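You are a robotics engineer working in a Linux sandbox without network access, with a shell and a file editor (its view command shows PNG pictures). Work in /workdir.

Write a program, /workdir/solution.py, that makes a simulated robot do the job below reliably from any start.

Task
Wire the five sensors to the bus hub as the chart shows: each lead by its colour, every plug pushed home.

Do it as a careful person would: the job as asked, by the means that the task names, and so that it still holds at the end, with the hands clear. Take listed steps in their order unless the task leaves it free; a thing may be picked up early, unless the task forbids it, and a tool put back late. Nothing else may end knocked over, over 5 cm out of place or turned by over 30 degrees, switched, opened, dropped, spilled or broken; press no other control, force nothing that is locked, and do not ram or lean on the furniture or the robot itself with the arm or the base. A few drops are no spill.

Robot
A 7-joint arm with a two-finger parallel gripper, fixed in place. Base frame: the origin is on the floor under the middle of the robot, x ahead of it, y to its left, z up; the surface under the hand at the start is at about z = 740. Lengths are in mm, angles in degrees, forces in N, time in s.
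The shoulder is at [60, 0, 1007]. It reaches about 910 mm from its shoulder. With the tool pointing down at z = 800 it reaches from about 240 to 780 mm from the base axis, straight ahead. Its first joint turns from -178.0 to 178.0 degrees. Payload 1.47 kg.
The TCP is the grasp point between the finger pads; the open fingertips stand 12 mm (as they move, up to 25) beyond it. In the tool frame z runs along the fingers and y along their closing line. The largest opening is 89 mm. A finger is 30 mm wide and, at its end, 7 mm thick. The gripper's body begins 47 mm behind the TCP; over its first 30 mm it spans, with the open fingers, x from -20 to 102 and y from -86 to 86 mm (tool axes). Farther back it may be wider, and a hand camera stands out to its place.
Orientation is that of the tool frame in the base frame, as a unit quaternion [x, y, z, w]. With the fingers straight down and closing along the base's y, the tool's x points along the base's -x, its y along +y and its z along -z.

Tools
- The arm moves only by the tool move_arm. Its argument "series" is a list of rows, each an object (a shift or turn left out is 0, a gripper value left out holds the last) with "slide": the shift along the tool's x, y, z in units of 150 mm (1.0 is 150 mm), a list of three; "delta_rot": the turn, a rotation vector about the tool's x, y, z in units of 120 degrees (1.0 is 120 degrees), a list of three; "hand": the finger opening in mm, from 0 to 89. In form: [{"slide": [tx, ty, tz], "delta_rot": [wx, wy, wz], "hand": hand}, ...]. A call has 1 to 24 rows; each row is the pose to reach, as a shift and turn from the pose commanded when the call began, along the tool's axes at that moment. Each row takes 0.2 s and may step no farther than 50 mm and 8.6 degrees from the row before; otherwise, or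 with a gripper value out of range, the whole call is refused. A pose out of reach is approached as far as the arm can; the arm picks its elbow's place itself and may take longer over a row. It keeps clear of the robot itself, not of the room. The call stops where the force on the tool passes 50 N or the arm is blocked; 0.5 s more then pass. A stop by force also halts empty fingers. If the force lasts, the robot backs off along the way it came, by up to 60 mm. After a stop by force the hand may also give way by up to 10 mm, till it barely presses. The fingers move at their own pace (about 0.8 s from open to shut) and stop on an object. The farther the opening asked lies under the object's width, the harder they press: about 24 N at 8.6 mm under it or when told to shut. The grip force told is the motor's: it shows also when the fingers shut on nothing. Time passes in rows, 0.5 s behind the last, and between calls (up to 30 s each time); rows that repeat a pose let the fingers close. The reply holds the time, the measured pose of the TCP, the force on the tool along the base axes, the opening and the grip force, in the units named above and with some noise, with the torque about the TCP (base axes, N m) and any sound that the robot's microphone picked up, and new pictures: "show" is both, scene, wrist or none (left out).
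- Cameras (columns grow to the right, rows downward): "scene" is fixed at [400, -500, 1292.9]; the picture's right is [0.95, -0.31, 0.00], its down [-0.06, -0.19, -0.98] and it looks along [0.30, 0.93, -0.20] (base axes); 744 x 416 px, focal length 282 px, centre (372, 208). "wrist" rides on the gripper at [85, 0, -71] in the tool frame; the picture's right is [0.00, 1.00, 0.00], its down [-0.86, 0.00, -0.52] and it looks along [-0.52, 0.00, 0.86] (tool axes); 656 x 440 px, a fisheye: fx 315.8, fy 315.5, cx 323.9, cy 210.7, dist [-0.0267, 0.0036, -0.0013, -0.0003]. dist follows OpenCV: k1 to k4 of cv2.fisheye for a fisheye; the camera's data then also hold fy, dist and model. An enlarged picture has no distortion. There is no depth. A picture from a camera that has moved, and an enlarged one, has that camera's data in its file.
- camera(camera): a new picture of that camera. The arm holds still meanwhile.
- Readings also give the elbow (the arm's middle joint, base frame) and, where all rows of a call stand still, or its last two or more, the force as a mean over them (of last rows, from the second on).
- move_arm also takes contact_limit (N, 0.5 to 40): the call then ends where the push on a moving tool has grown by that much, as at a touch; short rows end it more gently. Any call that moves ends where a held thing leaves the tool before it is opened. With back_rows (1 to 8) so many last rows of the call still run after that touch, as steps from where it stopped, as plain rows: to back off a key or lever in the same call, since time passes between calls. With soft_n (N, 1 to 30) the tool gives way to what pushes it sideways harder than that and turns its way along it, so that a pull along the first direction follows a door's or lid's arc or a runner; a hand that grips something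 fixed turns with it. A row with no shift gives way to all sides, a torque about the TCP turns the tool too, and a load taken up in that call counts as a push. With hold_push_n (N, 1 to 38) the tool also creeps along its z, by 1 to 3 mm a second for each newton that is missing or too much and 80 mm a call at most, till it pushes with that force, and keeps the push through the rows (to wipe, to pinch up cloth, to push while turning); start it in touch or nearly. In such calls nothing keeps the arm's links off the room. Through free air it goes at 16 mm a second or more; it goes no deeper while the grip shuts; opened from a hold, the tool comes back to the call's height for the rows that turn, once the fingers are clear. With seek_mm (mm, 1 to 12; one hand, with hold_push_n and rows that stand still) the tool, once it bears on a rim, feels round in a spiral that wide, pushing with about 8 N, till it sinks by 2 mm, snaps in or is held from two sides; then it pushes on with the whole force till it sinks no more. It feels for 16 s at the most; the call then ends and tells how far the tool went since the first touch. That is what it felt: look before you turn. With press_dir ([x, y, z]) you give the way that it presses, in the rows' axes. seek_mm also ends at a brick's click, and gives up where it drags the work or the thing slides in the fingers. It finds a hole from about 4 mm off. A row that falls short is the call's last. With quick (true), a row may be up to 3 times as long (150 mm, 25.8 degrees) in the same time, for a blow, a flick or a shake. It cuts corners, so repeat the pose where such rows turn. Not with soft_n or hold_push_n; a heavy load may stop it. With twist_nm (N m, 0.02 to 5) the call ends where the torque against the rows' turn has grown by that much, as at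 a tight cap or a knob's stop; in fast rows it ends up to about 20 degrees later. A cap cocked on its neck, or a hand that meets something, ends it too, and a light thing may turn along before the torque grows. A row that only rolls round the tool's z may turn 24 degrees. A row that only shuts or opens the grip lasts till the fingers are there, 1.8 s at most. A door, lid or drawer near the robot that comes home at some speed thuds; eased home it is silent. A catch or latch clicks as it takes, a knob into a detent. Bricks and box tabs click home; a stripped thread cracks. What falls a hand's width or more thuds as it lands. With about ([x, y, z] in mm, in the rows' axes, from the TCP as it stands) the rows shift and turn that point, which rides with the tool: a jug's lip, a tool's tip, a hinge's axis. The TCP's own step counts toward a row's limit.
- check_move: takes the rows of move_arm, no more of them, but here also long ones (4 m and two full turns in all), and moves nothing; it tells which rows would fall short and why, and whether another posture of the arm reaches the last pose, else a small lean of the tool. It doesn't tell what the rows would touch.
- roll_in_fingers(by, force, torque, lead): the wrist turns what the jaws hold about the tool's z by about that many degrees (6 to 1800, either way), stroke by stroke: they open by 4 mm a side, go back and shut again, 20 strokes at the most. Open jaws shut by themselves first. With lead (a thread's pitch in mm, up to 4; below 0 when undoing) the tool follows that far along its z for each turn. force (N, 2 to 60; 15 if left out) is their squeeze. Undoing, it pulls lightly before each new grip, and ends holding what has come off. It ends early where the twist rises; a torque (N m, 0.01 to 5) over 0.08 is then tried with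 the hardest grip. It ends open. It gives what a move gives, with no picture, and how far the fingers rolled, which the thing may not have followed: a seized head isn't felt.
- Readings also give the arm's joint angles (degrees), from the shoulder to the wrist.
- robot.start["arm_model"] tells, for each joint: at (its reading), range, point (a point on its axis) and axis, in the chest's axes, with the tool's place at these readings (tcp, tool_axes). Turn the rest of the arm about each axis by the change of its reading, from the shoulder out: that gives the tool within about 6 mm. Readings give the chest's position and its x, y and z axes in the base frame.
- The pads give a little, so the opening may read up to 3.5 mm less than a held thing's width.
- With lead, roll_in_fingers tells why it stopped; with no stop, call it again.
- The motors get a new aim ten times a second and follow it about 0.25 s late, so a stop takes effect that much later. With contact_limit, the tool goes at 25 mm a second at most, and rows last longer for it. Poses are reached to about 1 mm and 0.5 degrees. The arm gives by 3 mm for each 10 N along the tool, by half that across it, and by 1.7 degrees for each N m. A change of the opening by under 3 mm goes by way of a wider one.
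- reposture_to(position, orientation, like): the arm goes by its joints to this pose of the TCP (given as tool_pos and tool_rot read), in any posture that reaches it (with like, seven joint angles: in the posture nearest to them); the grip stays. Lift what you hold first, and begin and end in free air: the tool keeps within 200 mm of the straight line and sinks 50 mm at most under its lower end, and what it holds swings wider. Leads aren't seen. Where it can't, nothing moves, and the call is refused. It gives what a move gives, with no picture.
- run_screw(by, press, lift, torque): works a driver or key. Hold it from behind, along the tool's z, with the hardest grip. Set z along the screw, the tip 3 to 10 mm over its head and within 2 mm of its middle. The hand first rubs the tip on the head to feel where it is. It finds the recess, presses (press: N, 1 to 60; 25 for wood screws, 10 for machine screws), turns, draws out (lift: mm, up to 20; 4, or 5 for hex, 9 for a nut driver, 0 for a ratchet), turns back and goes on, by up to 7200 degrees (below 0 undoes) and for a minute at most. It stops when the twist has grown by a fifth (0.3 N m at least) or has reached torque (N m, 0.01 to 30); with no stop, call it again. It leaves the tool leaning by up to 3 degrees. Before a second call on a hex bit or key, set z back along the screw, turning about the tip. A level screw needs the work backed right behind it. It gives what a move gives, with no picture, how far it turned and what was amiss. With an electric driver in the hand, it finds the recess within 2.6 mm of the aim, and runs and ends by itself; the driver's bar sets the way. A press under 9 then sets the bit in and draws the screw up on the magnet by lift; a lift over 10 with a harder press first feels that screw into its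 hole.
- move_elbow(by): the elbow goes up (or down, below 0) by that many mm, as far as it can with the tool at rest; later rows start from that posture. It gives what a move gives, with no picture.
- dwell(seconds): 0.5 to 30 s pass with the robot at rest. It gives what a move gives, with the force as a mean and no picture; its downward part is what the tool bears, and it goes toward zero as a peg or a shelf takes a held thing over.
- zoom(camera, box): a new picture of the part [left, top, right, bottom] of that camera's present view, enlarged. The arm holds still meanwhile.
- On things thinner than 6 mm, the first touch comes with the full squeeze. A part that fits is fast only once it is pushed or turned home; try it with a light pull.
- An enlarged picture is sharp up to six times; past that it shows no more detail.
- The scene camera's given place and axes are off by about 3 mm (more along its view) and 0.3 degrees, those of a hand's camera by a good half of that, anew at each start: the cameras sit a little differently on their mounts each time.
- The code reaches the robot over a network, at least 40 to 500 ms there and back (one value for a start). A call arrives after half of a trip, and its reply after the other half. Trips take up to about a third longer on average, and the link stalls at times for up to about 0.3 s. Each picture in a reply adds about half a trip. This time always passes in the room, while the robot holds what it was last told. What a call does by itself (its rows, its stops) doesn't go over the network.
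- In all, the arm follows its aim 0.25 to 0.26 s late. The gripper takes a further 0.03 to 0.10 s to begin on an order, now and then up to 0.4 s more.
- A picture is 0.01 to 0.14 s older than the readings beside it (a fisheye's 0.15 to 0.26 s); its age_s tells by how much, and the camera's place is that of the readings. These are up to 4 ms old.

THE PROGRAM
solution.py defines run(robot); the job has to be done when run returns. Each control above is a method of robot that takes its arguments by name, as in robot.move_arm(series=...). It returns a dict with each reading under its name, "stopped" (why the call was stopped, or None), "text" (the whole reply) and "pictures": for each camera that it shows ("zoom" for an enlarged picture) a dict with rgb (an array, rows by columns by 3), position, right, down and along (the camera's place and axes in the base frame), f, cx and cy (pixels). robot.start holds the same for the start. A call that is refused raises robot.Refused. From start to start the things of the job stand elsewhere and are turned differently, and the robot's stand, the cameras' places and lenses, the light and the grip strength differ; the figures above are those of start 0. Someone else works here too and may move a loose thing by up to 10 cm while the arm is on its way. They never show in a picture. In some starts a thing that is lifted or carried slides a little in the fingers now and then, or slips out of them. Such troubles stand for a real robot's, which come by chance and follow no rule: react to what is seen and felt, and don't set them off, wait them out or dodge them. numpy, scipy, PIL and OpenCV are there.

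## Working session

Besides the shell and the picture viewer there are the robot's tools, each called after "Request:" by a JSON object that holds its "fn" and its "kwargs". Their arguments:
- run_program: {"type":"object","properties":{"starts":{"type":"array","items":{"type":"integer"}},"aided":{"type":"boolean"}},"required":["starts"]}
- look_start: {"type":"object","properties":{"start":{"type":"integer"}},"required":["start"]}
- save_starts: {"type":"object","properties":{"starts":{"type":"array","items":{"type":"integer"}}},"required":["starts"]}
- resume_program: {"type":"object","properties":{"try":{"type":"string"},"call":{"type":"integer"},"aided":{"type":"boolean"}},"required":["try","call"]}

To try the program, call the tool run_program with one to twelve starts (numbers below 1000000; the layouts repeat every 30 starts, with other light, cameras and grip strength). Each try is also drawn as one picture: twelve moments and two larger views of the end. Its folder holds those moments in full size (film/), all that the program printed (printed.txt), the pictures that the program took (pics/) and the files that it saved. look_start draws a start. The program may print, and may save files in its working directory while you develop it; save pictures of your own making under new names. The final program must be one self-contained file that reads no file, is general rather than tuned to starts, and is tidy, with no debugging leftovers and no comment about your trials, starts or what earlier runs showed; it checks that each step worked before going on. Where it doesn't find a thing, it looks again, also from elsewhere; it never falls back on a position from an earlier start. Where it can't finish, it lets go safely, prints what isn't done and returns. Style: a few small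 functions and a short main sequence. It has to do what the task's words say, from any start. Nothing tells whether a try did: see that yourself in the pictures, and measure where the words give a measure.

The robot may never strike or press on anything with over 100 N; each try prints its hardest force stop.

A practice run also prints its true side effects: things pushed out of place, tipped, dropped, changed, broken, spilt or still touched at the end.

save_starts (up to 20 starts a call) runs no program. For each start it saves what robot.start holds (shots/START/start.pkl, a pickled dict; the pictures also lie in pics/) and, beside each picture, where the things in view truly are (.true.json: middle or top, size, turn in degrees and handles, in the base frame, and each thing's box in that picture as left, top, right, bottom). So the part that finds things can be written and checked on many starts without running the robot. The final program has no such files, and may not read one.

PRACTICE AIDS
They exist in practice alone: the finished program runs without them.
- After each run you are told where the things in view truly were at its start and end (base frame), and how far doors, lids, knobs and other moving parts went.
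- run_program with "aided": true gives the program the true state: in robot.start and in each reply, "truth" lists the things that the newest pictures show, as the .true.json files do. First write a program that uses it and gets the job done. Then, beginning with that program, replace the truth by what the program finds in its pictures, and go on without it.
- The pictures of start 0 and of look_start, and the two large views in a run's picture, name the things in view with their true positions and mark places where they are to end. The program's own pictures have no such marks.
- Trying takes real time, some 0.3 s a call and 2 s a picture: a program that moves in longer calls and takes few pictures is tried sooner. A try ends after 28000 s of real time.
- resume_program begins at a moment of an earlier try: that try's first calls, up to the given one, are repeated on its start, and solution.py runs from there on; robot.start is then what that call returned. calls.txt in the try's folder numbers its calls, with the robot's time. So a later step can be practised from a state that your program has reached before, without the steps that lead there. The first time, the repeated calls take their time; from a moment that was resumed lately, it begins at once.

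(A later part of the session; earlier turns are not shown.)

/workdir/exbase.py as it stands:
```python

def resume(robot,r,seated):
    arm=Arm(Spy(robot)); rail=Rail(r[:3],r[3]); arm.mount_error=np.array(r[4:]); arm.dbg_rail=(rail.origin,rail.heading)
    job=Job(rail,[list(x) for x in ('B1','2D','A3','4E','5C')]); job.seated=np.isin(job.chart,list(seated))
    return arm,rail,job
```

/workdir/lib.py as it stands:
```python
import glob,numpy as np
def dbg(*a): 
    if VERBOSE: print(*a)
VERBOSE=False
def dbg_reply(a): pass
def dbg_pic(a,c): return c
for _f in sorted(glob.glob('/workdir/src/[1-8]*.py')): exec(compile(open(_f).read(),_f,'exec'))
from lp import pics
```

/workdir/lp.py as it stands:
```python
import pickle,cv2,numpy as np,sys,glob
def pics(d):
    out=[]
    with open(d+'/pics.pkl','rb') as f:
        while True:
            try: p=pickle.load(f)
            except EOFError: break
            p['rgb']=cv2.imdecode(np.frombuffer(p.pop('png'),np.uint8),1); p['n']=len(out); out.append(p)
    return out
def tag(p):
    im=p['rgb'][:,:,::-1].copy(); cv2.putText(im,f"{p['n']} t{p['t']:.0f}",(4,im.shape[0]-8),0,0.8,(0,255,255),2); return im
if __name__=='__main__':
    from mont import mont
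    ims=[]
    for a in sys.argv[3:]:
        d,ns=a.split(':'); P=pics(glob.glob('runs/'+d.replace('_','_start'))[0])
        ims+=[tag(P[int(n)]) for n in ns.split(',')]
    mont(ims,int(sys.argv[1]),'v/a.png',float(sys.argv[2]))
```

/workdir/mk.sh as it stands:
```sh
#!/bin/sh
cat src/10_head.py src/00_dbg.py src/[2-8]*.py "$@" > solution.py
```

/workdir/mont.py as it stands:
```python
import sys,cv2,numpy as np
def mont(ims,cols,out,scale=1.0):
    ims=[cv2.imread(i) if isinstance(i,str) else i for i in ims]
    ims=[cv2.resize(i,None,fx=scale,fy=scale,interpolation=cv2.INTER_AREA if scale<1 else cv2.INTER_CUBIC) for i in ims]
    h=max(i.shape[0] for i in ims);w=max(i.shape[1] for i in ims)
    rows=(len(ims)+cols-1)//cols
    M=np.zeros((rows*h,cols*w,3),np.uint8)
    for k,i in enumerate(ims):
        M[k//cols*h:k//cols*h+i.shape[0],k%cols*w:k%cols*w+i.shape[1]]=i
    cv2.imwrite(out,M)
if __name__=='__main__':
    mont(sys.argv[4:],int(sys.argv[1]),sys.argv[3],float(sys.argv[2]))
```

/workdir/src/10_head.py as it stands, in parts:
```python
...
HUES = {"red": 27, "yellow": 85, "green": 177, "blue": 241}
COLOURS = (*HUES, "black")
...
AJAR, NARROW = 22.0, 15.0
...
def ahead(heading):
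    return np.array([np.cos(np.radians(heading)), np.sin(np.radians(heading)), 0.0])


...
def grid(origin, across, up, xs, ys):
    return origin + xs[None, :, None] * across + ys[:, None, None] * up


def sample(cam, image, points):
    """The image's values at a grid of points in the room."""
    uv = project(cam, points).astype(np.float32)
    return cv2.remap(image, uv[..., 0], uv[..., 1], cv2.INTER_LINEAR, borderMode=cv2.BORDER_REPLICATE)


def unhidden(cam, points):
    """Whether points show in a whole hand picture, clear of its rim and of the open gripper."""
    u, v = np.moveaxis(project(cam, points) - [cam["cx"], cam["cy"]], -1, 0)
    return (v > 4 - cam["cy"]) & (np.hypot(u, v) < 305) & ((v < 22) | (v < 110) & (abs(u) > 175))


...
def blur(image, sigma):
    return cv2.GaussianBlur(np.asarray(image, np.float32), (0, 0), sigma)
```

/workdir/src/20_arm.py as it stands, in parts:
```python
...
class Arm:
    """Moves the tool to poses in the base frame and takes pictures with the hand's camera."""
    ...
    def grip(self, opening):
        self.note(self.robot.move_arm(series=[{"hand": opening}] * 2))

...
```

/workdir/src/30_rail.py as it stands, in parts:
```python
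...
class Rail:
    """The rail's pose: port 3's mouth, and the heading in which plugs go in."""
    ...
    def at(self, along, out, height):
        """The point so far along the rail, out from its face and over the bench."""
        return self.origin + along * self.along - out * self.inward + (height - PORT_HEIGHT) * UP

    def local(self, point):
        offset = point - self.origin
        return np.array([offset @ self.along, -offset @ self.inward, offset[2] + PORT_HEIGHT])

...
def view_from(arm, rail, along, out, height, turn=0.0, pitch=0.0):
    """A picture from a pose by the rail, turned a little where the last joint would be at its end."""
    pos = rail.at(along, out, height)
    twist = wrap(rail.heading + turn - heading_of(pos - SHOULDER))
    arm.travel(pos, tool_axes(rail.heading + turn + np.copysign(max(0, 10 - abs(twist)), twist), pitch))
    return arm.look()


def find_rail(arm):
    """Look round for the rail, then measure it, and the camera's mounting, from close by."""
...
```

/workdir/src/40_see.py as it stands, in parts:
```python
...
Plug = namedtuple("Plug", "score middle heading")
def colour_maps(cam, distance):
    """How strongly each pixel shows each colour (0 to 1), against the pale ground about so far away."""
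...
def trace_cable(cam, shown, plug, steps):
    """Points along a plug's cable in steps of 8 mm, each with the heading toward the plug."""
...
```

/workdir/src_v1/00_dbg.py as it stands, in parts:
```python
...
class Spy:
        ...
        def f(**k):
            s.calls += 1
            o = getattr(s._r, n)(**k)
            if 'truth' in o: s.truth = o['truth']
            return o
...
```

View /workdir/v/a.png

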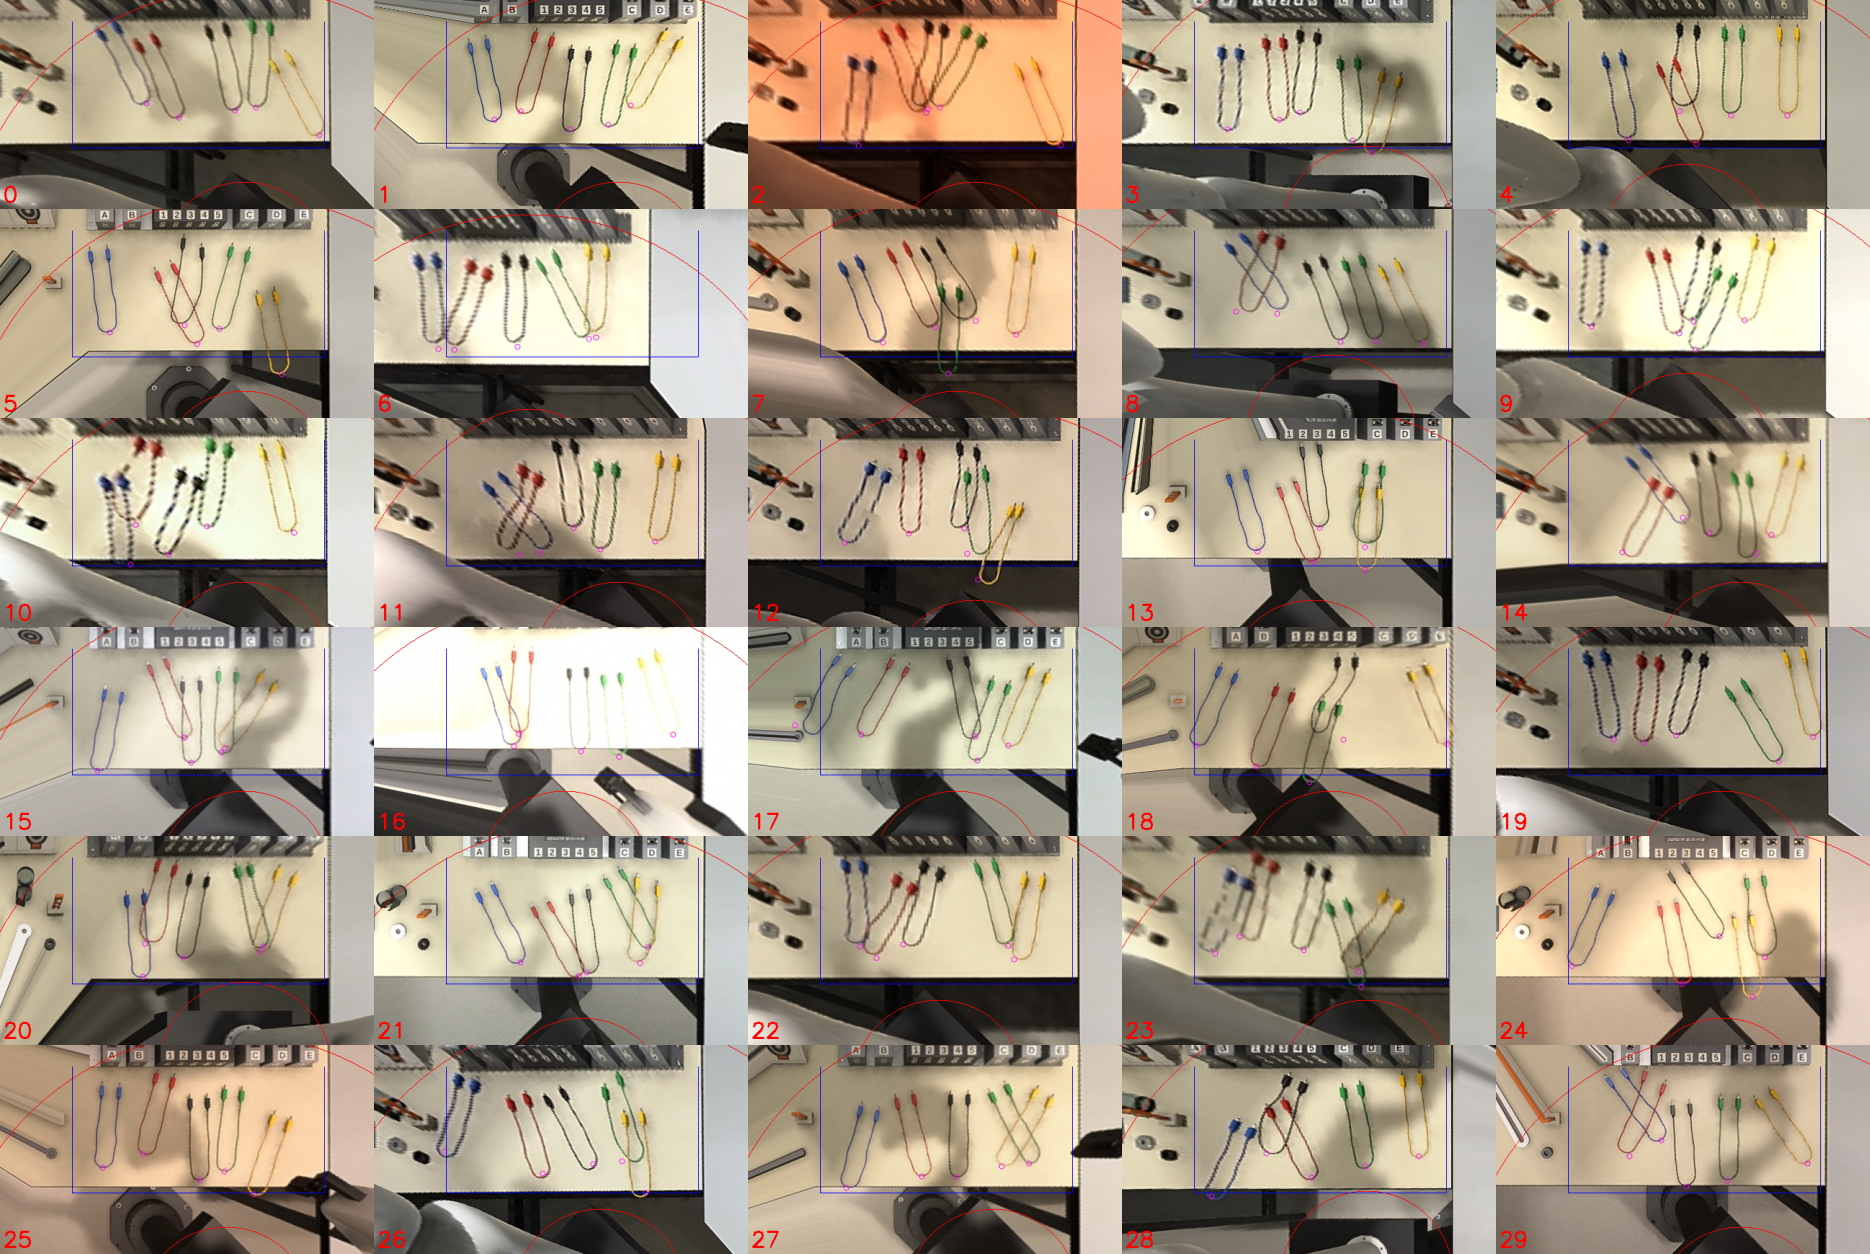

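```bash
cd /workdir && cp -r src src_v2 && cat t_see.py && cat > ex9.py <<'EOF'
def run(robot):
    robot = Spy(robot); arm = Arm(robot)
    rail = find_rail(arm); arm.dbg_rail = (rail.origin, rail.heading)
    arm.grip(AJAR)
    for along,out in ((-110,150),(180,150),(180,290),(-110,290)): view_from(arm, rail, along, out, 260, 180, -5)
EOF
./mk.sh exbase.py ex9.py
```

```text
import lib,sys,time
from lib import *
E={'port':[],'survey':[],'close':[]}
for d in sorted(glob.glob(sys.argv[1])):
    P=pics(d); rail=Rail(*P[-1]['rail'])
    print(d,chart_wires([p for p in P if p['rail']][0],rail))
    def truth(ps,c):
        T=[]
        for p in ps:
            for t in p['truth']:
                if t['name']==c+' plug':
                    m=np.array(t['centre'])-7*ahead(t['yaw']+90)
                    if all(np.linalg.norm(m-q[0])>4 for q in T): T.append((m,t['yaw']+90))
        return T
    last=None;t0=time.time();cnt=0
    for n in range(8,len(P)-1):
        if not all(p.get('model')=='fisheye' and p['pos'][2]>980 for p in P[n:n+2]): continue
        key=[tuple(t['centre']) for t in P[n]['truth']]
        if key==last: continue
        last=key;cnt+=1
        maps=[colour_maps(p,330) for p in P[n:n+2]]
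        for c in COLOURS:
            T=truth(P[n:n+2],c); up=[m for m,h in T if m[2]>765]; T=[t for t in T if t[0][2]<=765]
            for u in up:
                port=min(PORTS,key=lambda q:abs(PORTS[q]-rail.local(u)[0])); k=int(PORTS[port]>35)
                g=plug_at_port(P[n+k],maps[k][c],rail,port)
                if g is None: print('  port miss',n,c,port)
                else: E['port'].append((COLOURS.index(c),1,0,g-(rail.local(u)[1]-14),g,0))
            for u in up:
                for p,m in zip(P[n:n+2],maps): paint_out(p,m[c],u,rail.heading,(40,14,14))
            F=distinct([f for p,m in zip(P[n:n+2],maps) for f in loose_plugs(p,m[c],rail,(rail.local(p['position'])[0]-300,rail.local(p['position'])[0]+300,8,320),1.0)])
            for m,h in T:
                f=min(F[:len(T)],key=lambda f:np.linalg.norm(f.middle-m)) if F else None
                if f is None or np.linalg.norm(f.middle-m)>5 or abs(wrap(f.heading-h))>12: print('  miss',n,c,rail.local(m).round(),round(wrap(h-rail.heading)),[(round(f.score,2),rail.local(f.middle)[:2].round().tolist(),round(wrap(f.heading-rail.heading))) for f in F[:3]])
                else: E['survey'].append((COLOURS.index(c),f.score,(f.middle-m)@rightward(h),(f.middle-m)@ahead(h),wrap(f.heading-h),F[len(T)].score if len(F)>len(T) else 0))
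        if n+2<len(P) and P[n+2].get('model')=='fisheye':
            p=P[n+2]; h=heading_of(p['axes'][:,1])+90; aim=p['pos']+50*ahead(h); aim[2]=rail.bench+6
            c,(m,h)=min(((c,t) for c in COLOURS for t in truth([p],c) if t[0][2]<765),key=lambda x:np.linalg.norm(x[1][0]-aim))
            l=rail.local(m); F=distinct(loose_plugs(p,colour_maps(p,190)[c],rail,(l[0]-25,l[0]+25,l[1]-25,l[1]+25),0.5))
            f=min(F,key=lambda f:np.linalg.norm(f.middle-m)) if F else None
            if f is None or np.linalg.norm(f.middle-m)>3.5 or abs(wrap(f.heading-h))>6: print('  close miss',n+2,c,l.round(),round(wrap(h-rail.heading)),[(round(f.score,2),rail.local(f.middle)[:2].round().tolist(),round(wrap(f.heading-rail.heading))) for f in F])
            else: E['close'].append((COLOURS.index(c),f.score,(f.middle-m)@rightward(h),(f.middle-m)@ahead(h),wrap(f.heading-h),0))
    print('  time',(time.time()-t0)/max(cnt,1))
for k,e in E.items():
    e=np.array(e)
    for i,c in enumerate(COLOURS):
        x=e[e[:,0]==i]
        if len(x): print(k,c,len(x),'score',np.percentile(x[:,1],[0,10,50]).round(2),'err',x[:,2:5].mean(0).round(1),x[:,2:5].std(0).round(1),'false',x[:,5].max().round(2))
```

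Request:
{"fn": "run_program", "kwargs": {"starts": [122,123,128,131,132,133,137,143,148,149], "aided": true}}

```text
start 122: the program ran to its end; ended at 52 s after 36 calls; force stops 0; side effects: none; picture: runs/017_start122/film.png
truly, at the start (base frame, mm): red lead middle [248.0, 485.0, 742.0]; red plug middle [285.0, 610.0, 746.0], turned -26.0 degrees; red plug middle [327.0, 588.0, 746.0], turned -28.0 degrees; yellow lead middle [447.0, 160.0, 742.0]; yellow plug middle [475.0, 286.0, 746.0], turned -23.0 degrees; yellow plug middle [519.0, 268.0, 746.0], turned -23.0 degrees; green lead middle [338.0, 407.0, 742.0]; green plug middle [456.0, 460.0, 746.0], turned -76.0 degrees; green plug middle [467.0, 414.0, 746.0], turned -76.0 degrees; blue lead middle [88.0, 524.0, 742.0]; blue plug middle [178.0, 618.0, 746.0], turned -54.0 degrees; blue plug middle [205.0, 579.0, 746.0], turned -54.0 degrees; black lead middle [295.0, 458.0, 744.0]; black plug middle [392.0, 544.0, 746.0], turned -57.0 degrees; black plug middle [416.0, 507.0, 746.0], turned -60.0 degrees; knurled ring nut middle [-32.0, 661.0, 746.0], turned -45.0 degrees
truly, at the end (base frame, mm): red lead middle [248.0, 485.0, 742.0]; red plug middle [285.0, 610.0, 746.0], turned -26.0 degrees; red plug middle [327.0, 588.0, 746.0], turned -28.0 degrees; yellow lead middle [447.0, 160.0, 742.0]; yellow plug middle [475.0, 286.0, 746.0], turned -23.0 degrees; yellow plug middle [519.0, 268.0, 746.0], turned -23.0 degrees; green lead middle [338.0, 407.0, 742.0]; green plug middle [456.0, 460.0, 746.0], turned -76.0 degrees; green plug middle [467.0, 414.0, 746.0], turned -76.0 degrees; blue lead middle [88.0, 524.0, 742.0]; blue plug middle [178.0, 618.0, 746.0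], turned -54.0 degrees; blue plug middle [205.0, 579.0, 746.0], turned -54.0 degrees; black lead middle [295.0, 458.0, 744.0]; black plug middle [392.0, 544.0, 746.0], turned -57.0 degrees; black plug middle [416.0, 507.0, 746.0], turned -60.0 degrees; orange brush block middle [46.0, 718.0, 777.0], turned -45.0 degrees

start 123: the program ran to its end; ended at 45 s after 33 calls; force stops 0; side effects: none; picture: runs/017_start123/film.png
truly, at the start (base frame, mm): red lead middle [405.0, 246.0, 742.0]; red plug middle [532.0, 274.0, 746.0], turned -88.0 degrees; red plug middle [533.0, 226.0, 746.0], turned -88.0 degrees; yellow lead middle [310.0, -38.0, 742.0]; yellow plug middle [439.0, -48.0, 746.0], turned -105.0 degrees; yellow plug middle [427.0, -94.0, 746.0], turned -105.0 degrees; green lead middle [348.0, 41.0, 742.0]; green plug middle [475.0, 70.0, 746.0], turned -88.0 degrees; green plug middle [476.0, 22.0, 746.0], turned -88.0 degrees; blue lead middle [378.0, 380.0, 742.0]; blue plug middle [507.0, 395.0, 746.0], turned -94.0 degrees; blue plug middle [504.0, 347.0, 746.0], turned -94.0 degrees; black lead middle [424.0, 172.0, 742.0]; black plug middle [554.0, 179.0, 746.0], turned -98.0 degrees; black plug middle [547.0, 131.0, 746.0], turned -98.0 degrees; orange brush block middle [440.0, 525.0, 777.0], turned -90.0 degrees
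truly, at the end (base frame, mm): red lead middle [405.0, 246.0, 742.0]; red plug middle [532.0, 274.0, 746.0], turned -88.0 degrees; red plug middle [533.0, 226.0, 746.0], turned -88.0 degrees; yellow lead middle [310.0, -38.0, 742.0]; yellow plug middle [439.0, -48.0, 746.0], turned -105.0 degrees; yellow plug middle [427.0, -94.0, 746.0], turned -105.0 degrees; green lead middle [348.0, 41.0, 742.0]; green plug middle [475.0, 70.0, 746.0], turned -88.0 degrees; green plug middle [476.0, 22.0, 746.0], turned -88.0 degrees; blue lead middle [378.0, 380.0, 742.0]; blue plug middle [507.0, 395.0, 746.0], turned -94.0 degrees; blue plug middle [504.0, 347.0, 746.0], turned -94.0 degrees; black lead middle [424.0, 172.0, 742.0]; black plug middle [554.0, 179.0, 746.0], turned -98.0 degrees; black plug middle [547.0, 131.0, 746.0], turned -98.0 degrees; orange brush block middle [440.0, 525.0, 777.0], turned -90.0 degrees

start 128: the program ran to its end; ended at 46 s after 33 calls; force stops 0; side effects: none; picture: runs/017_start128/film.png
truly, at the start (base frame, mm): red lead middle [440.0, 211.0, 743.0]; red plug middle [566.0, 186.0, 746.0], turned -117.0 degrees; red plug middle [548.0, 140.0, 746.0], turned -107.0 degrees; yellow lead middle [356.0, -217.0, 742.0]; yellow plug middle [462.0, -142.0, 746.0], turned -65.0 degrees; yellow plug middle [482.0, -186.0, 746.0], turned -65.0 degrees; green lead middle [368.0, -99.0, 742.0]; green plug middle [484.0, -40.0, 746.0], turned -74.0 degrees; green plug middle [497.0, -86.0, 746.0], turned -74.0 degrees; blue lead middle [439.0, 189.0, 744.0]; blue plug middle [530.0, 285.0, 746.0], turned -59.0 degrees; blue plug middle [556.0, 242.0, 746.0], turned -52.0 degrees; black lead middle [364.0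, 2.0, 742.0]; black plug middle [477.0, 67.0, 746.0], turned -71.0 degrees; black plug middle [493.0, 21.0, 746.0], turned -71.0 degrees
truly, at the end (base frame, mm): red lead middle [440.0, 211.0, 743.0]; red plug middle [566.0, 186.0, 746.0], turned -117.0 degrees; red plug middle [548.0, 140.0, 746.0], turned -107.0 degrees; yellow lead middle [356.0, -217.0, 742.0]; yellow plug middle [462.0, -142.0, 746.0], turned -65.0 degrees; yellow plug middle [482.0, -186.0, 746.0], turned -65.0 degrees; green lead middle [368.0, -99.0, 742.0]; green plug middle [484.0, -40.0, 746.0], turned -74.0 degrees; green plug middle [497.0, -86.0, 746.0], turned -74.0 degrees; blue lead middle [439.0, 189.0, 744.0]; blue plug middle [530.0, 285.0, 746.0], turned -59.0 degrees; blue plug middle [556.0, 242.0, 746.0], turned -52.0 degrees; black lead middle [364.0, 2.0, 742.0]; black plug middle [477.0, 67.0, 746.0], turned -71.0 degrees; black plug middle [493.0, 21.0, 746.0], turned -71.0 degrees; orange brush block middle [440.0, 425.0, 777.0], turned -90.0 degrees

start 131: the program ran to its end; ended at 46 s after 33 calls; force stops 0; side effects: none; picture: runs/017_start131/film.png
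truly, at the start (base frame, mm): red lead middle [94.0, 491.0, 744.0]; red plug middle [202.0, 567.0, 746.0], turned -55.0 degrees; red plug middle [215.0, 520.0, 746.0], turned -63.0 degrees; yellow lead middle [396.0, 230.0, 742.0]; yellow plug middle [487.0, 323.0, 746.0], turned -55.0 degrees; yellow plug middle [515.0, 284.0, 746.0], turned -55.0 degrees; green lead middle [268.0, 328.0, 742.0]; green plug middle [353.0, 427.0, 746.0], turned -51.0 degrees; green plug middle [383.0, 389.0, 746.0], turned -51.0 degrees; blue lead middle [105.0, 468.0, 743.0]; blue plug middle [97.0, 598.0, 746.0], turned -13.0 degrees; blue plug middle [146.0, 592.0, 746.0], turned -8.0 degrees; black lead middle [247.0, 436.0, 742.0]; black plug middle [312.0, 549.0, 746.0], turned -40.0 degrees; black plug middle [348.0, 518.0, 746.0], turned -40.0 degrees
truly, at the end (base frame, mm): red lead middle [94.0, 491.0, 744.0]; red plug middle [202.0, 567.0, 746.0], turned -55.0 degrees; red plug middle [215.0, 520.0, 746.0], turned -63.0 degrees; yellow lead middle [396.0, 230.0, 742.0]; yellow plug middle [487.0, 323.0, 746.0], turned -55.0 degrees; yellow plug middle [515.0, 284.0, 746.0], turned -55.0 degrees; green lead middle [268.0, 328.0, 742.0]; green plug middle [353.0, 427.0, 746.0], turned -51.0 degrees; green plug middle [383.0, 389.0, 746.0], turned -51.0 degrees; blue lead middle [105.0, 468.0, 743.0]; blue plug middle [97.0, 598.0, 746.0], turned -13.0 degrees; blue plug middle [146.0, 592.0, 746.0], turned -8.0 degrees; black lead middle [247.0, 436.0, 742.0]; black plug middle [312.0, 549.0, 746.0], turned -40.0 degrees; black plug middle [348.0, 518.0, 746.0], turned -40.0 degrees; orange brush block middle [-25.0, 718.0, 777.0], turned -45.0 degrees

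start 132: the program ran to its end; ended at 60 s after 36 calls; force stops 0; side effects: none; picture: runs/017_start132/film.png
truly, at the start (base frame, mm): red lead middle [240.0, 492.0, 742.0]; red plug middle [319.0, 595.0, 746.0], turned -48.0 degrees; red plug middle [351.0, 559.0, 746.0], turned -48.0 degrees; yellow lead middle [309.0, 221.0, 741.0]; yellow plug middle [420.0, 271.0, 746.0], turned -74.0 degrees; yellow plug middle [437.0, 256.0, 746.0], turned -71.0 degrees; green lead middle [333.0, 318.0, 742.0]; green plug middle [400.0, 425.0, 746.0], turned -52.0 degrees; green plug middle [440.0, 396.0, 746.0], turned -41.0 degrees; blue lead middle [115.0, 566.0, 742.0]; blue plug middle [229.0, 628.0, 746.0], turned -72.0 degrees; blue plug middle [244.0, 583.0, 746.0], turned -72.0 degrees; black lead middle [354.0, 396.0, 743.0]; black plug middle [441.0, 498.0, 746.0], turned -48.0 degrees; black plug middle [465.0, 455.0, 746.0], turned -46.0 degrees
truly, at the end (base frame, mm): red lead middle [240.0, 492.0, 742.0]; red plug middle [319.0, 595.0, 746.0], turned -48.0 degrees; red plug middle [351.0, 559.0, 746.0], turned -48.0 degrees; yellow lead middle [309.0, 221.0, 741.0]; yellow plug middle [420.0, 271.0, 746.0], turned -74.0 degrees; yellow plug middle [437.0, 256.0, 746.0], turned -71.0 degrees; green lead middle [333.0, 318.0, 742.0]; green plug middle [400.0, 425.0, 746.0], turned -52.0 degrees; green plug middle [440.0, 396.0, 746.0], turned -41.0 degrees; blue lead middle [115.0, 566.0, 742.0]; blue plug middle [229.0, 628.0, 746.0], turned -72.0 degrees; blue plug middle [244.0, 583.0, 746.0], turned -72.0 degrees; black lead middle [354.0, 396.0, 743.0]; black plug middle [441.0, 498.0, 746.0], turned -48.0 degrees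; black plug middle [465.0, 455.0, 746.0], turned -46.0 degrees; orange brush block middle [46.0, 718.0, 777.0], turned -45.0 degrees

start 133: the program ran to its end; ended at 64 s after 33 calls; force stops 0; side effects: none; picture: runs/017_start133/film.png
truly, at the start (base frame, mm): red lead middle [284.0, 327.0, 742.0]; red plug middle [317.0, 452.0, 746.0], turned -25.0 degrees; red plug middle [360.0, 432.0, 746.0], turned -25.0 degrees; yellow lead middle [399.0, 189.0, 742.0]; yellow plug middle [476.0, 293.0, 746.0], turned -47.0 degrees; yellow plug middle [509.0, 258.0, 746.0], turned -47.0 degrees; green lead middle [448.0, 234.0, 747.0]; green plug middle [529.0, 331.0, 746.0], turned -50.0 degrees; green plug middle [560.0, 295.0, 746.0], turned -50.0 degrees; blue lead middle [202.0, 454.0, 742.0]; blue plug middle [243.0, 577.0, 746.0], turned -29.0 degrees; blue plug middle [285.0, 554.0, 746.0], turned -29.0 degrees; black lead middle [382.0, 371.0, 742.0]; black plug middle [439.0, 488.0, 746.0], turned -37.0 degrees; black plug middle [478.0, 459.0, 746.0], turned -37.0 degrees
truly, at the end (base frame, mm): red lead middle [284.0, 327.0, 742.0]; red plug middle [317.0, 452.0, 746.0], turned -25.0 degrees; red plug middle [360.0, 432.0, 746.0], turned -25.0 degrees; yellow lead middle [399.0, 189.0, 742.0]; yellow plug middle [476.0, 293.0, 746.0], turned -47.0 degrees; yellow plug middle [509.0, 258.0, 746.0], turned -47.0 degrees; green lead middle [448.0, 234.0, 747.0]; green plug middle [529.0, 331.0, 746.0], turned -50.0 degrees; green plug middle [560.0, 295.0, 746.0], turned -50.0 degrees; blue lead middle [202.0, 454.0, 742.0]; blue plug middle [243.0, 577.0, 746.0], turned -29.0 degrees; blue plug middle [285.0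, 554.0, 746.0], turned -29.0 degrees; black lead middle [382.0, 371.0, 742.0]; black plug middle [439.0, 488.0, 746.0], turned -37.0 degrees; black plug middle [478.0, 459.0, 746.0], turned -37.0 degrees; orange brush block middle [117.0, 647.0, 777.0], turned -45.0 degrees

start 137: the program ran to its end; ended at 51 s after 33 calls; force stops 0; side effects: none; picture: runs/017_start137/film.png
truly, at the start (base frame, mm): red lead middle [182.0, 494.0, 742.0]; red plug middle [297.0, 554.0, 746.0], turned -73.0 degrees; red plug middle [311.0, 508.0, 746.0], turned -73.0 degrees; yellow lead middle [446.0, 193.0, 742.0]; yellow plug middle [554.0, 266.0, 746.0], turned -67.0 degrees; yellow plug middle [573.0, 222.0, 746.0], turned -67.0 degrees; green lead middle [348.0, 239.0, 743.0]; green plug middle [450.0, 317.0, 746.0], turned -61.0 degrees; green plug middle [475.0, 276.0, 746.0], turned -64.0 degrees; blue lead middle [79.0, 605.0, 742.0]; blue plug middle [197.0, 665.0, 746.0], turned -83.0 degrees; blue plug middle [203.0, 617.0, 746.0], turned -83.0 degrees; black lead middle [358.0, 319.0, 743.0]; black plug middle [407.0, 440.0, 746.0], turned -32.0 degrees; black plug middle [448.0, 413.0, 746.0], turned -32.0 degrees; knurled ring nut middle [-32.0, 590.0, 746.0], turned -45.0 degrees
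truly, at the end (base frame, mm): red lead middle [182.0, 494.0, 742.0]; red plug middle [297.0, 554.0, 746.0], turned -73.0 degrees; red plug middle [311.0, 508.0, 746.0], turned -73.0 degrees; yellow lead middle [446.0, 193.0, 742.0]; yellow plug middle [554.0, 266.0, 746.0], turned -67.0 degrees; yellow plug middle [573.0, 222.0, 746.0], turned -67.0 degrees; green lead middle [348.0, 239.0, 743.0]; green plug middle [450.0, 317.0, 746.0], turned -61.0 degrees; green plug middle [475.0, 276.0, 746.0], turned -64.0 degrees; blue lead middle [79.0, 605.0, 742.0]; blue plug middle [197.0, 665.0, 746.0], turned -83.0 degrees; blue plug middle [203.0, 617.0, 746.0], turned -83.0 degrees; black lead middle [358.0, 319.0, 743.0]; black plug middle [407.0, 440.0, 746.0], turned -32.0 degrees; black plug middle [448.0, 413.0, 746.0], turned -32.0 degrees; orange brush block middle [46.0, 647.0, 777.0], turned -45.0 degrees

start 143: the program ran to its end; ended at 52 s after 33 calls; force stops 0; side effects: none; picture: runs/017_start143/film.png
truly, at the start (base frame, mm): red lead middle [144.0, 549.0, 742.0]; red plug middle [249.0, 631.0, 746.0], turned -73.0 degrees; red plug middle [264.0, 585.0, 746.0], turned -73.0 degrees; yellow lead middle [296.0, 275.0, 744.0]; yellow plug middle [417.0, 321.0, 746.0], turned -75.0 degrees; yellow plug middle [427.0, 274.0, 746.0], turned -80.0 degrees; green lead middle [239.0, 280.0, 743.0]; green plug middle [288.0, 402.0, 746.0], turned -34.0 degrees; green plug middle [327.0, 373.0, 746.0], turned -34.0 degrees; blue lead middle [51.0, 588.0, 742.0]; blue plug middle [165.0, 650.0, 746.0], turned -72.0 degrees; blue plug middle [180.0, 604.0, 746.0], turned -72.0 degrees; black lead middle [226.0, 432.0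, 742.0]; black plug middle [327.0, 514.0, 746.0], turned -62.0 degrees; black plug middle [350.0, 472.0, 746.0], turned -62.0 degrees
truly, at the end (base frame, mm): red lead middle [144.0, 549.0, 742.0]; red plug middle [249.0, 631.0, 746.0], turned -73.0 degrees; red plug middle [264.0, 585.0, 746.0], turned -73.0 degrees; yellow lead middle [296.0, 275.0, 744.0]; yellow plug middle [417.0, 321.0, 746.0], turned -75.0 degrees; yellow plug middle [427.0, 274.0, 746.0], turned -80.0 degrees; green lead middle [239.0, 280.0, 743.0]; green plug middle [288.0, 402.0, 746.0], turned -34.0 degrees; green plug middle [327.0, 373.0, 746.0], turned -34.0 degrees; blue lead middle [51.0, 588.0, 742.0]; blue plug middle [165.0, 650.0, 746.0], turned -72.0 degrees; blue plug middle [180.0, 604.0, 746.0], turned -72.0 degrees; black lead middle [226.0, 432.0, 742.0]; black plug middle [327.0, 514.0, 746.0], turned -62.0 degrees; black plug middle [350.0, 472.0, 746.0], turned -62.0 degrees; orange brush block middle [-25.0, 718.0, 777.0], turned -45.0 degrees

start 148: the program ran to its end; ended at 52 s after 39 calls; force stops 0; side effects: none; picture: runs/017_start148/film.png
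truly, at the start (base frame, mm): red lead middle [362.0, 191.0, 742.0]; red plug middle [468.0, 265.0, 746.0], turned -66.0 degrees; red plug middle [488.0, 221.0, 746.0], turned -66.0 degrees; yellow lead middle [430.0, -137.0, 742.0]; yellow plug middle [554.0, -101.0, 746.0], turned -85.0 degrees; yellow plug middle [559.0, -149.0, 746.0], turned -85.0 degrees; green lead middle [400.0, 18.0, 742.0]; green plug middle [522.0, 62.0, 746.0], turned -81.0 degrees; green plug middle [530.0, 14.0, 746.0], turned -81.0 degrees; blue lead middle [307.0, 390.0, 742.0]; blue plug middle [433.0, 356.0, 746.0], turned -116.0 degrees; blue plug middle [412.0, 313.0, 746.0], turned -116.0 degrees; black lead middle [430.0, 240.0, 747.0]; black plug middle [556.0, 215.0, 746.0], turned -113.0 degrees; black plug middle [537.0, 171.0, 746.0], turned -113.0 degrees; knurled ring nut middle [345.0, 540.0, 746.0], turned -90.0 degrees
truly, at the end (base frame, mm): red lead middle [362.0, 191.0, 742.0]; red plug middle [468.0, 265.0, 746.0], turned -66.0 degrees; red plug middle [488.0, 221.0, 746.0], turned -66.0 degrees; yellow lead middle [430.0, -137.0, 742.0]; yellow plug middle [554.0, -101.0, 746.0], turned -85.0 degrees; yellow plug middle [559.0, -149.0, 746.0], turned -85.0 degrees; green lead middle [400.0, 18.0, 742.0]; green plug middle [522.0, 62.0, 746.0], turned -81.0 degrees; green plug middle [530.0, 14.0, 746.0], turned -81.0 degrees; blue lead middle [307.0, 390.0, 742.0]; blue plug middle [433.0, 356.0, 746.0], turned -116.0 degrees; blue plug middle [412.0, 313.0, 746.0], turned -116.0 degrees; black lead middle [430.0, 240.0, 747.0]; black plug middle [556.0, 215.0, 746.0], turned -113.0 degrees; black plug middle [537.0, 171.0, 746.0], turned -113.0 degrees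; orange brush block middle [440.0, 525.0, 777.0], turned -90.0 degrees

start 149: the program ran to its end; ended at 44 s after 33 calls; force stops 0; side effects: none; picture: runs/017_start149/film.png
truly, at the start (base frame, mm): red lead middle [168.0, 580.0, 744.0]; red plug middle [279.0, 660.0, 746.0], turned -62.0 degrees; red plug middle [290.0, 599.0, 746.0], turned -66.0 degrees; yellow lead middle [444.0, 255.0, 742.0]; yellow plug middle [444.0, 385.0, 746.0], turned -11.0 degrees; yellow plug middle [491.0, 376.0, 746.0], turned -11.0 degrees; green lead middle [300.0, 352.0, 742.0]; green plug middle [373.0, 459.0, 746.0], turned -45.0 degrees; green plug middle [407.0, 425.0, 746.0], turned -45.0 degrees; blue lead middle [198.0, 587.0, 743.0]; blue plug middle [194.0, 719.0, 746.0], turned -9.0 degrees; blue plug middle [240.0, 707.0, 746.0], turned -10.0 degrees; black lead middle [201.0, 427.0, 742.0]; black plug middle [266.0, 540.0, 746.0], turned -40.0 degrees; black plug middle [302.0, 509.0, 746.0], turned -40.0 degrees; orange brush block middle [11.0, 753.0, 777.0], turned -45.0 degrees
truly, at the end (base frame, mm): red lead middle [168.0, 580.0, 744.0]; red plug middle [279.0, 660.0, 746.0], turned -62.0 degrees; red plug middle [290.0, 599.0, 746.0], turned -66.0 degrees; yellow lead middle [444.0, 255.0, 742.0]; yellow plug middle [444.0, 385.0, 746.0], turned -11.0 degrees; yellow plug middle [491.0, 376.0, 746.0], turned -11.0 degrees; green lead middle [300.0, 352.0, 742.0]; green plug middle [373.0, 459.0, 746.0], turned -45.0 degrees; green plug middle [407.0, 425.0, 746.0], turned -45.0 degrees; blue lead middle [198.0, 587.0, 743.0]; blue plug middle [194.0, 719.0, 746.0], turned -9.0 degrees; blue plug middle [240.0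, 707.0, 746.0], turned -10.0 degrees; black lead middle [201.0, 427.0, 742.0]; black plug middle [266.0, 540.0, 746.0], turned -40.0 degrees; black plug middle [302.0, 509.0, 746.0], turned -40.0 degrees; orange brush block middle [11.0, 753.0, 777.0], turned -45.0 degrees
```

```bash
cd /workdir && cat > t_top.py <<'EOF'
from lib import *
import sys
from mont import mont
def cable_maps(cam, distance):
    image = np.log(blur(cam["rgb"], 0.6) + 12)
    span = int(12 * cam["f"] / distance) * 2 + 1
    ground = np.log(cv2.medianBlur(cam["rgb"], span).astype(np.float32) + 12)
    red, green, blue = np.moveaxis(image - ground, -1, 0)
    chroma = (red - green) + 1j * ((red + green) / 2 - blue)
    maps = {}
    for colour, hue in HUES.items():
        turned = chroma * np.exp(-1j * np.radians(hue))
        maps[colour] = turned.real - 1.2 * abs(turned.imag) - 0.05
    maps["black"] = -(red + green + blue) / 3 - 0.2 - 3 * np.maximum(np.max(list(maps.values()), 0) - 0.08, 0)
    return {colour: np.clip(shown / 0.55, 0, 1).astype(np.float32) for colour, shown in maps.items()}
def fuse(views, rail, f):
    pts = grid(rail.at(0,0,2), rail.along, -rail.inward, np.arange(-410,400.), np.arange(0,420.))
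    dist = np.array([np.linalg.norm(pts-c['position'],axis=-1)+1e4*~unhidden(c,pts) for c in views]); best=dist.argmin(0)
    ims=np.array([sample(c,f(c),pts) for c in views])
    return np.take_along_axis(ims,best[None,...,None],0)[0]
PAL=np.array([[0,0,255],[0,255,255],[0,255,0],[255,80,0],[255,255,255]])
def paint(m): return np.clip(m*1.5@PAL,0,255).astype(np.uint8)
if __name__=='__main__':
  ims=[]
  for n in sys.argv[1:]:
    P=pics('runs/017_start'+n)[-4:]; rail=Rail(*P[0]['rail'])
    ims.append(np.ascontiguousarray(fuse(P,rail,lambda c:c['rgb'])[:,:,::-1]))
    ims.append(paint(fuse(P,rail,lambda c:np.dstack(list(colour_maps(c,330).values())))))
    ims.append(paint(fuse(P,rail,lambda c:np.dstack(list(cable_maps(c,330).values())))))
  mont(ims,3,'v/a.png',0.75)
EOF
python t_top.py 122 123 132 137
```

```text
(no output)
```

View /workdir/v/a.png

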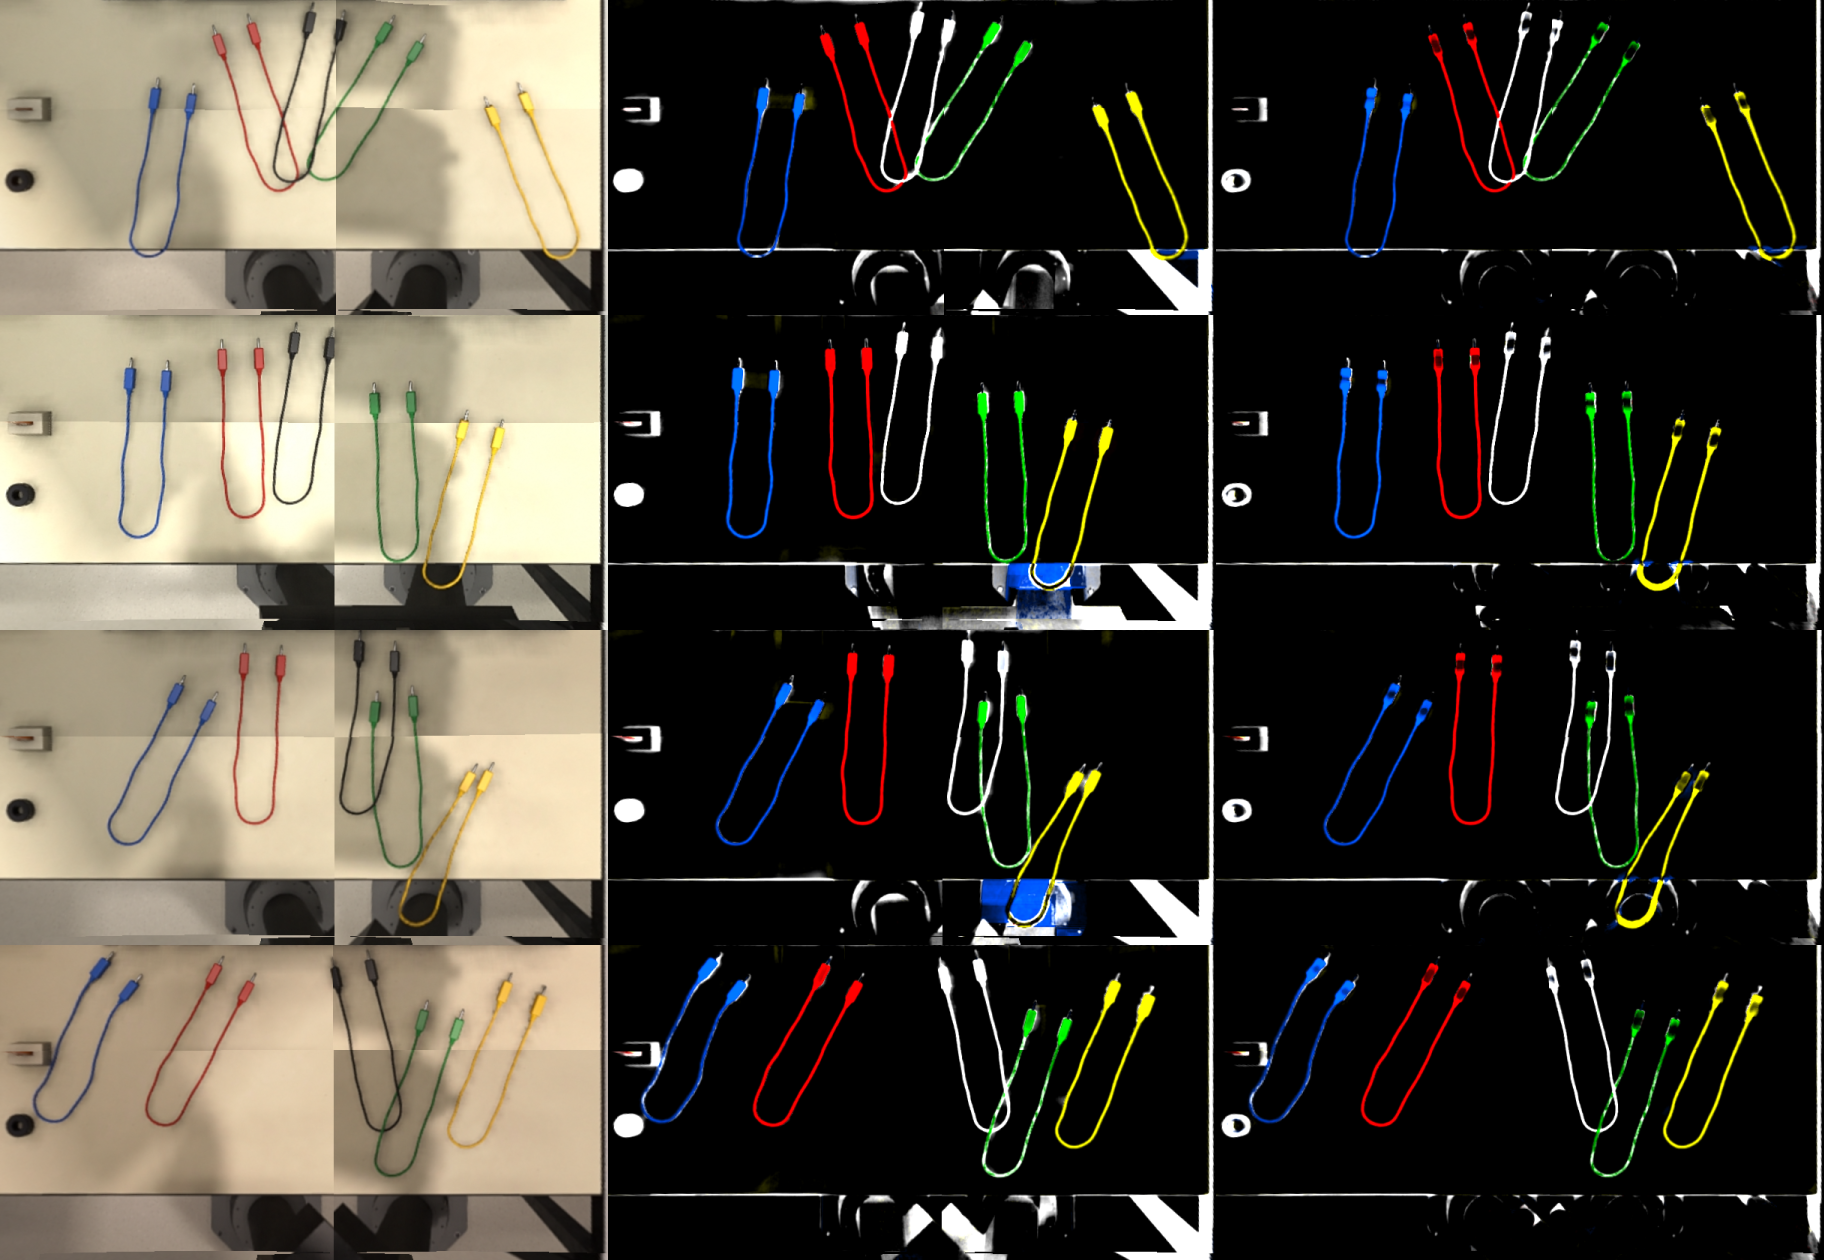

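```bash
cd /workdir && cat > t_hue.py <<'EOF'
from lib import *
import sys
for d in sorted(glob.glob('runs/017*'))+sorted(glob.glob('runs/014*')):
    P=pics(d); P=[p for p in P if p['rail'] and p.get('model')=='fisheye' and abs(Rail(*p['rail']).local(p['pos'])[1:]-[150,260]).max()<8][:2]; rail=Rail(*P[0]['rail']); out={c:[] for c in COLOURS}
    for cam in P:
        image=np.log(blur(cam['rgb'],0.6)+12); ground=np.log(cv2.medianBlur(cam['rgb'],39).astype(np.float32)+12)
        r,g,b=np.moveaxis(image-ground,-1,0); feat=np.dstack([-(r+g+b)/3,r-g,(r+g)/2-b]).astype(np.float32); maps=colour_maps(cam,330)
        for t in cam['truth']:
            if t['name'].endswith(' plug'):
                c=t['name'].split()[0]; pl=Plug(1,np.array(t['centre'])-7*ahead(t['yaw']+90),t['yaw']+90)
                pts=np.array([p for p,h in trace_cable(cam,maps[c],pl,18)]); pts=pts[unhidden(cam,pts)]
                if len(pts): out[c]+=list(sample(cam,feat,pts[None])[0])
    s=d[-8:]
    for c in COLOURS:
        x=np.array(out[c]); z=x[:,1]+1j*x[:,2]; m=np.median(z.real)+1j*np.median(z.imag)
        s+=f" {c[:3]} d{np.median(x[:,0]):.2f} c{abs(m):.2f} h{np.degrees(np.angle(m))%360:3.0f} ±{np.median(abs(z-m)):.2f}|"
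    print(s)
EOF
python t_hue.py
```

```text
start122 red d0.66 c0.56 h 31 ±0.08| yel d0.30 c0.39 h 73 ±0.11| gre d0.63 c0.33 h161 ±0.04| blu d0.50 c0.33 h256 ±0.12| bla d0.98 c0.05 h 68 ±0.02|
start123 red d0.86 c0.71 h 32 ±0.09| yel d0.49 c0.50 h 77 ±0.08| gre d0.74 c0.40 h163 ±0.05| blu d0.77 c0.52 h250 ±0.16| bla d1.19 c0.06 h 75 ±0.02|
start128 red d0.86 c0.79 h 32 ±0.10| yel d0.40 c0.64 h 79 ±0.07| gre d0.76 c0.41 h159 ±0.06| blu d0.72 c0.64 h249 ±0.10| bla d1.18 c0.11 h 69 ±0.03|
start131 red d0.60 c0.54 h 31 ±0.08| yel d0.36 c0.40 h 75 ±0.11| gre d0.48 c0.22 h159 ±0.09| blu d0.48 c0.36 h256 ±0.11| bla d0.87 c0.09 h 69 ±0.01|
start132 red d0.68 c0.58 h 31 ±0.09| yel d0.39 c0.36 h 74 ±0.07| gre d0.59 c0.28 h160 ±0.06| blu d0.58 c0.46 h254 ±0.13| bla d0.94 c0.07 h 66 ±0.02|
start133 red d0.87 c0.72 h 33 ±0.08| yel d0.47 c0.58 h 78 ±0.06| gre d0.61 c0.33 h160 ±0.23| blu d0.70 c0.47 h253 ±0.13| bla d1.19 c0.14 h 73 ±0.03|
start137 red d0.65 c0.57 h 31 ±0.13| yel d0.36 c0.45 h 75 ±0.11| gre d0.54 c0.25 h159 ±0.10| blu d0.61 c0.41 h256 ±0.11| bla d0.94 c0.08 h 54 ±0.02|
start143 red d0.70 c0.61 h 30 ±0.11| yel d0.39 c0.49 h 77 ±0.08| gre d0.58 c0.30 h159 ±0.06| blu d0.59 c0.42 h253 ±0.14| bla d0.96 c0.07 h 70 ±0.01|
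start148 red d0.67 c0.55 h 29 ±0.07| yel d0.36 c0.48 h 77 ±0.13| gre d0.68 c0.33 h165 ±0.07| blu d0.49 c0.34 h255 ±0.11| bla d1.00 c0.02 h 70 ±0.02|
start149 red d0.75 c0.69 h 28 ±0.10| yel d0.35 c0.55 h 78 ±0.10| gre d0.68 c0.33 h162 ±0.08| blu d0.68 c0.56 h251 ±0.09| bla d1.04 c0.06 h 71 ±0.02|
start108 red d0.56 c0.43 h 33 ±0.09| yel d0.28 c0.41 h 75 ±0.10| gre d0.44 c0.18 h160 ±0.04| blu d0.49 c0.30 h258 ±0.13| bla d0.85 c0.06 h 67 ±0.01|
start114 red d0.49 c0.38 h 29 ±0.05| yel d0.26 c0.31 h 75 ±0.05| gre d0.44 c0.20 h152 ±0.12| blu d0.41 c0.26 h255 ±0.10| bla d0.67 c0.02 h 94 ±0.01|
start116 red d0.79 c0.69 h 31 ±0.07| yel d0.44 c0.56 h 78 ±0.09| gre d0.66 c0.37 h164 ±0.09| blu d0.74 c0.57 h251 ±0.13| bla d1.14 c0.08 h 58 ±0.02|
_start93 red d0.63 c0.51 h 33 ±0.10| yel d0.36 c0.34 h 73 ±0.08| gre d0.51 c0.22 h158 ±0.09| blu d0.52 c0.33 h257 ±0.14| bla d0.87 c0.08 h 71 ±0.02|
_start94 red d0.69 c0.58 h 31 ±0.05| yel d0.35 c0.45 h 77 ±0.10| gre d0.60 c0.31 h157 ±0.09| blu d0.53 c0.35 h257 ±0.12| bla d0.97 c0.08 h 60 ±0.03|
_start95 red d0.80 c0.69 h 30 ±0.07| yel d0.40 c0.47 h 76 ±0.07| gre d0.73 c0.40 h163 ±0.05| blu d0.71 c0.51 h251 ±0.16| bla d1.09 c0.05 h 64 ±0.03|
_start97 red d0.60 c0.51 h 31 ±0.07| yel d0.33 c0.43 h 76 ±0.12| gre d0.51 c0.24 h162 ±0.05| blu d0.47 c0.31 h256 ±0.13| bla d0.89 c0.06 h 74 ±0.01|
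_start99 red d0.55 c0.43 h 31 ±0.07| yel d0.30 c0.42 h 76 ±0.09| gre d0.52 c0.21 h157 ±0.06| blu d0.42 c0.27 h258 ±0.14| bla d0.74 c0.05 h 63 ±0.01|
```

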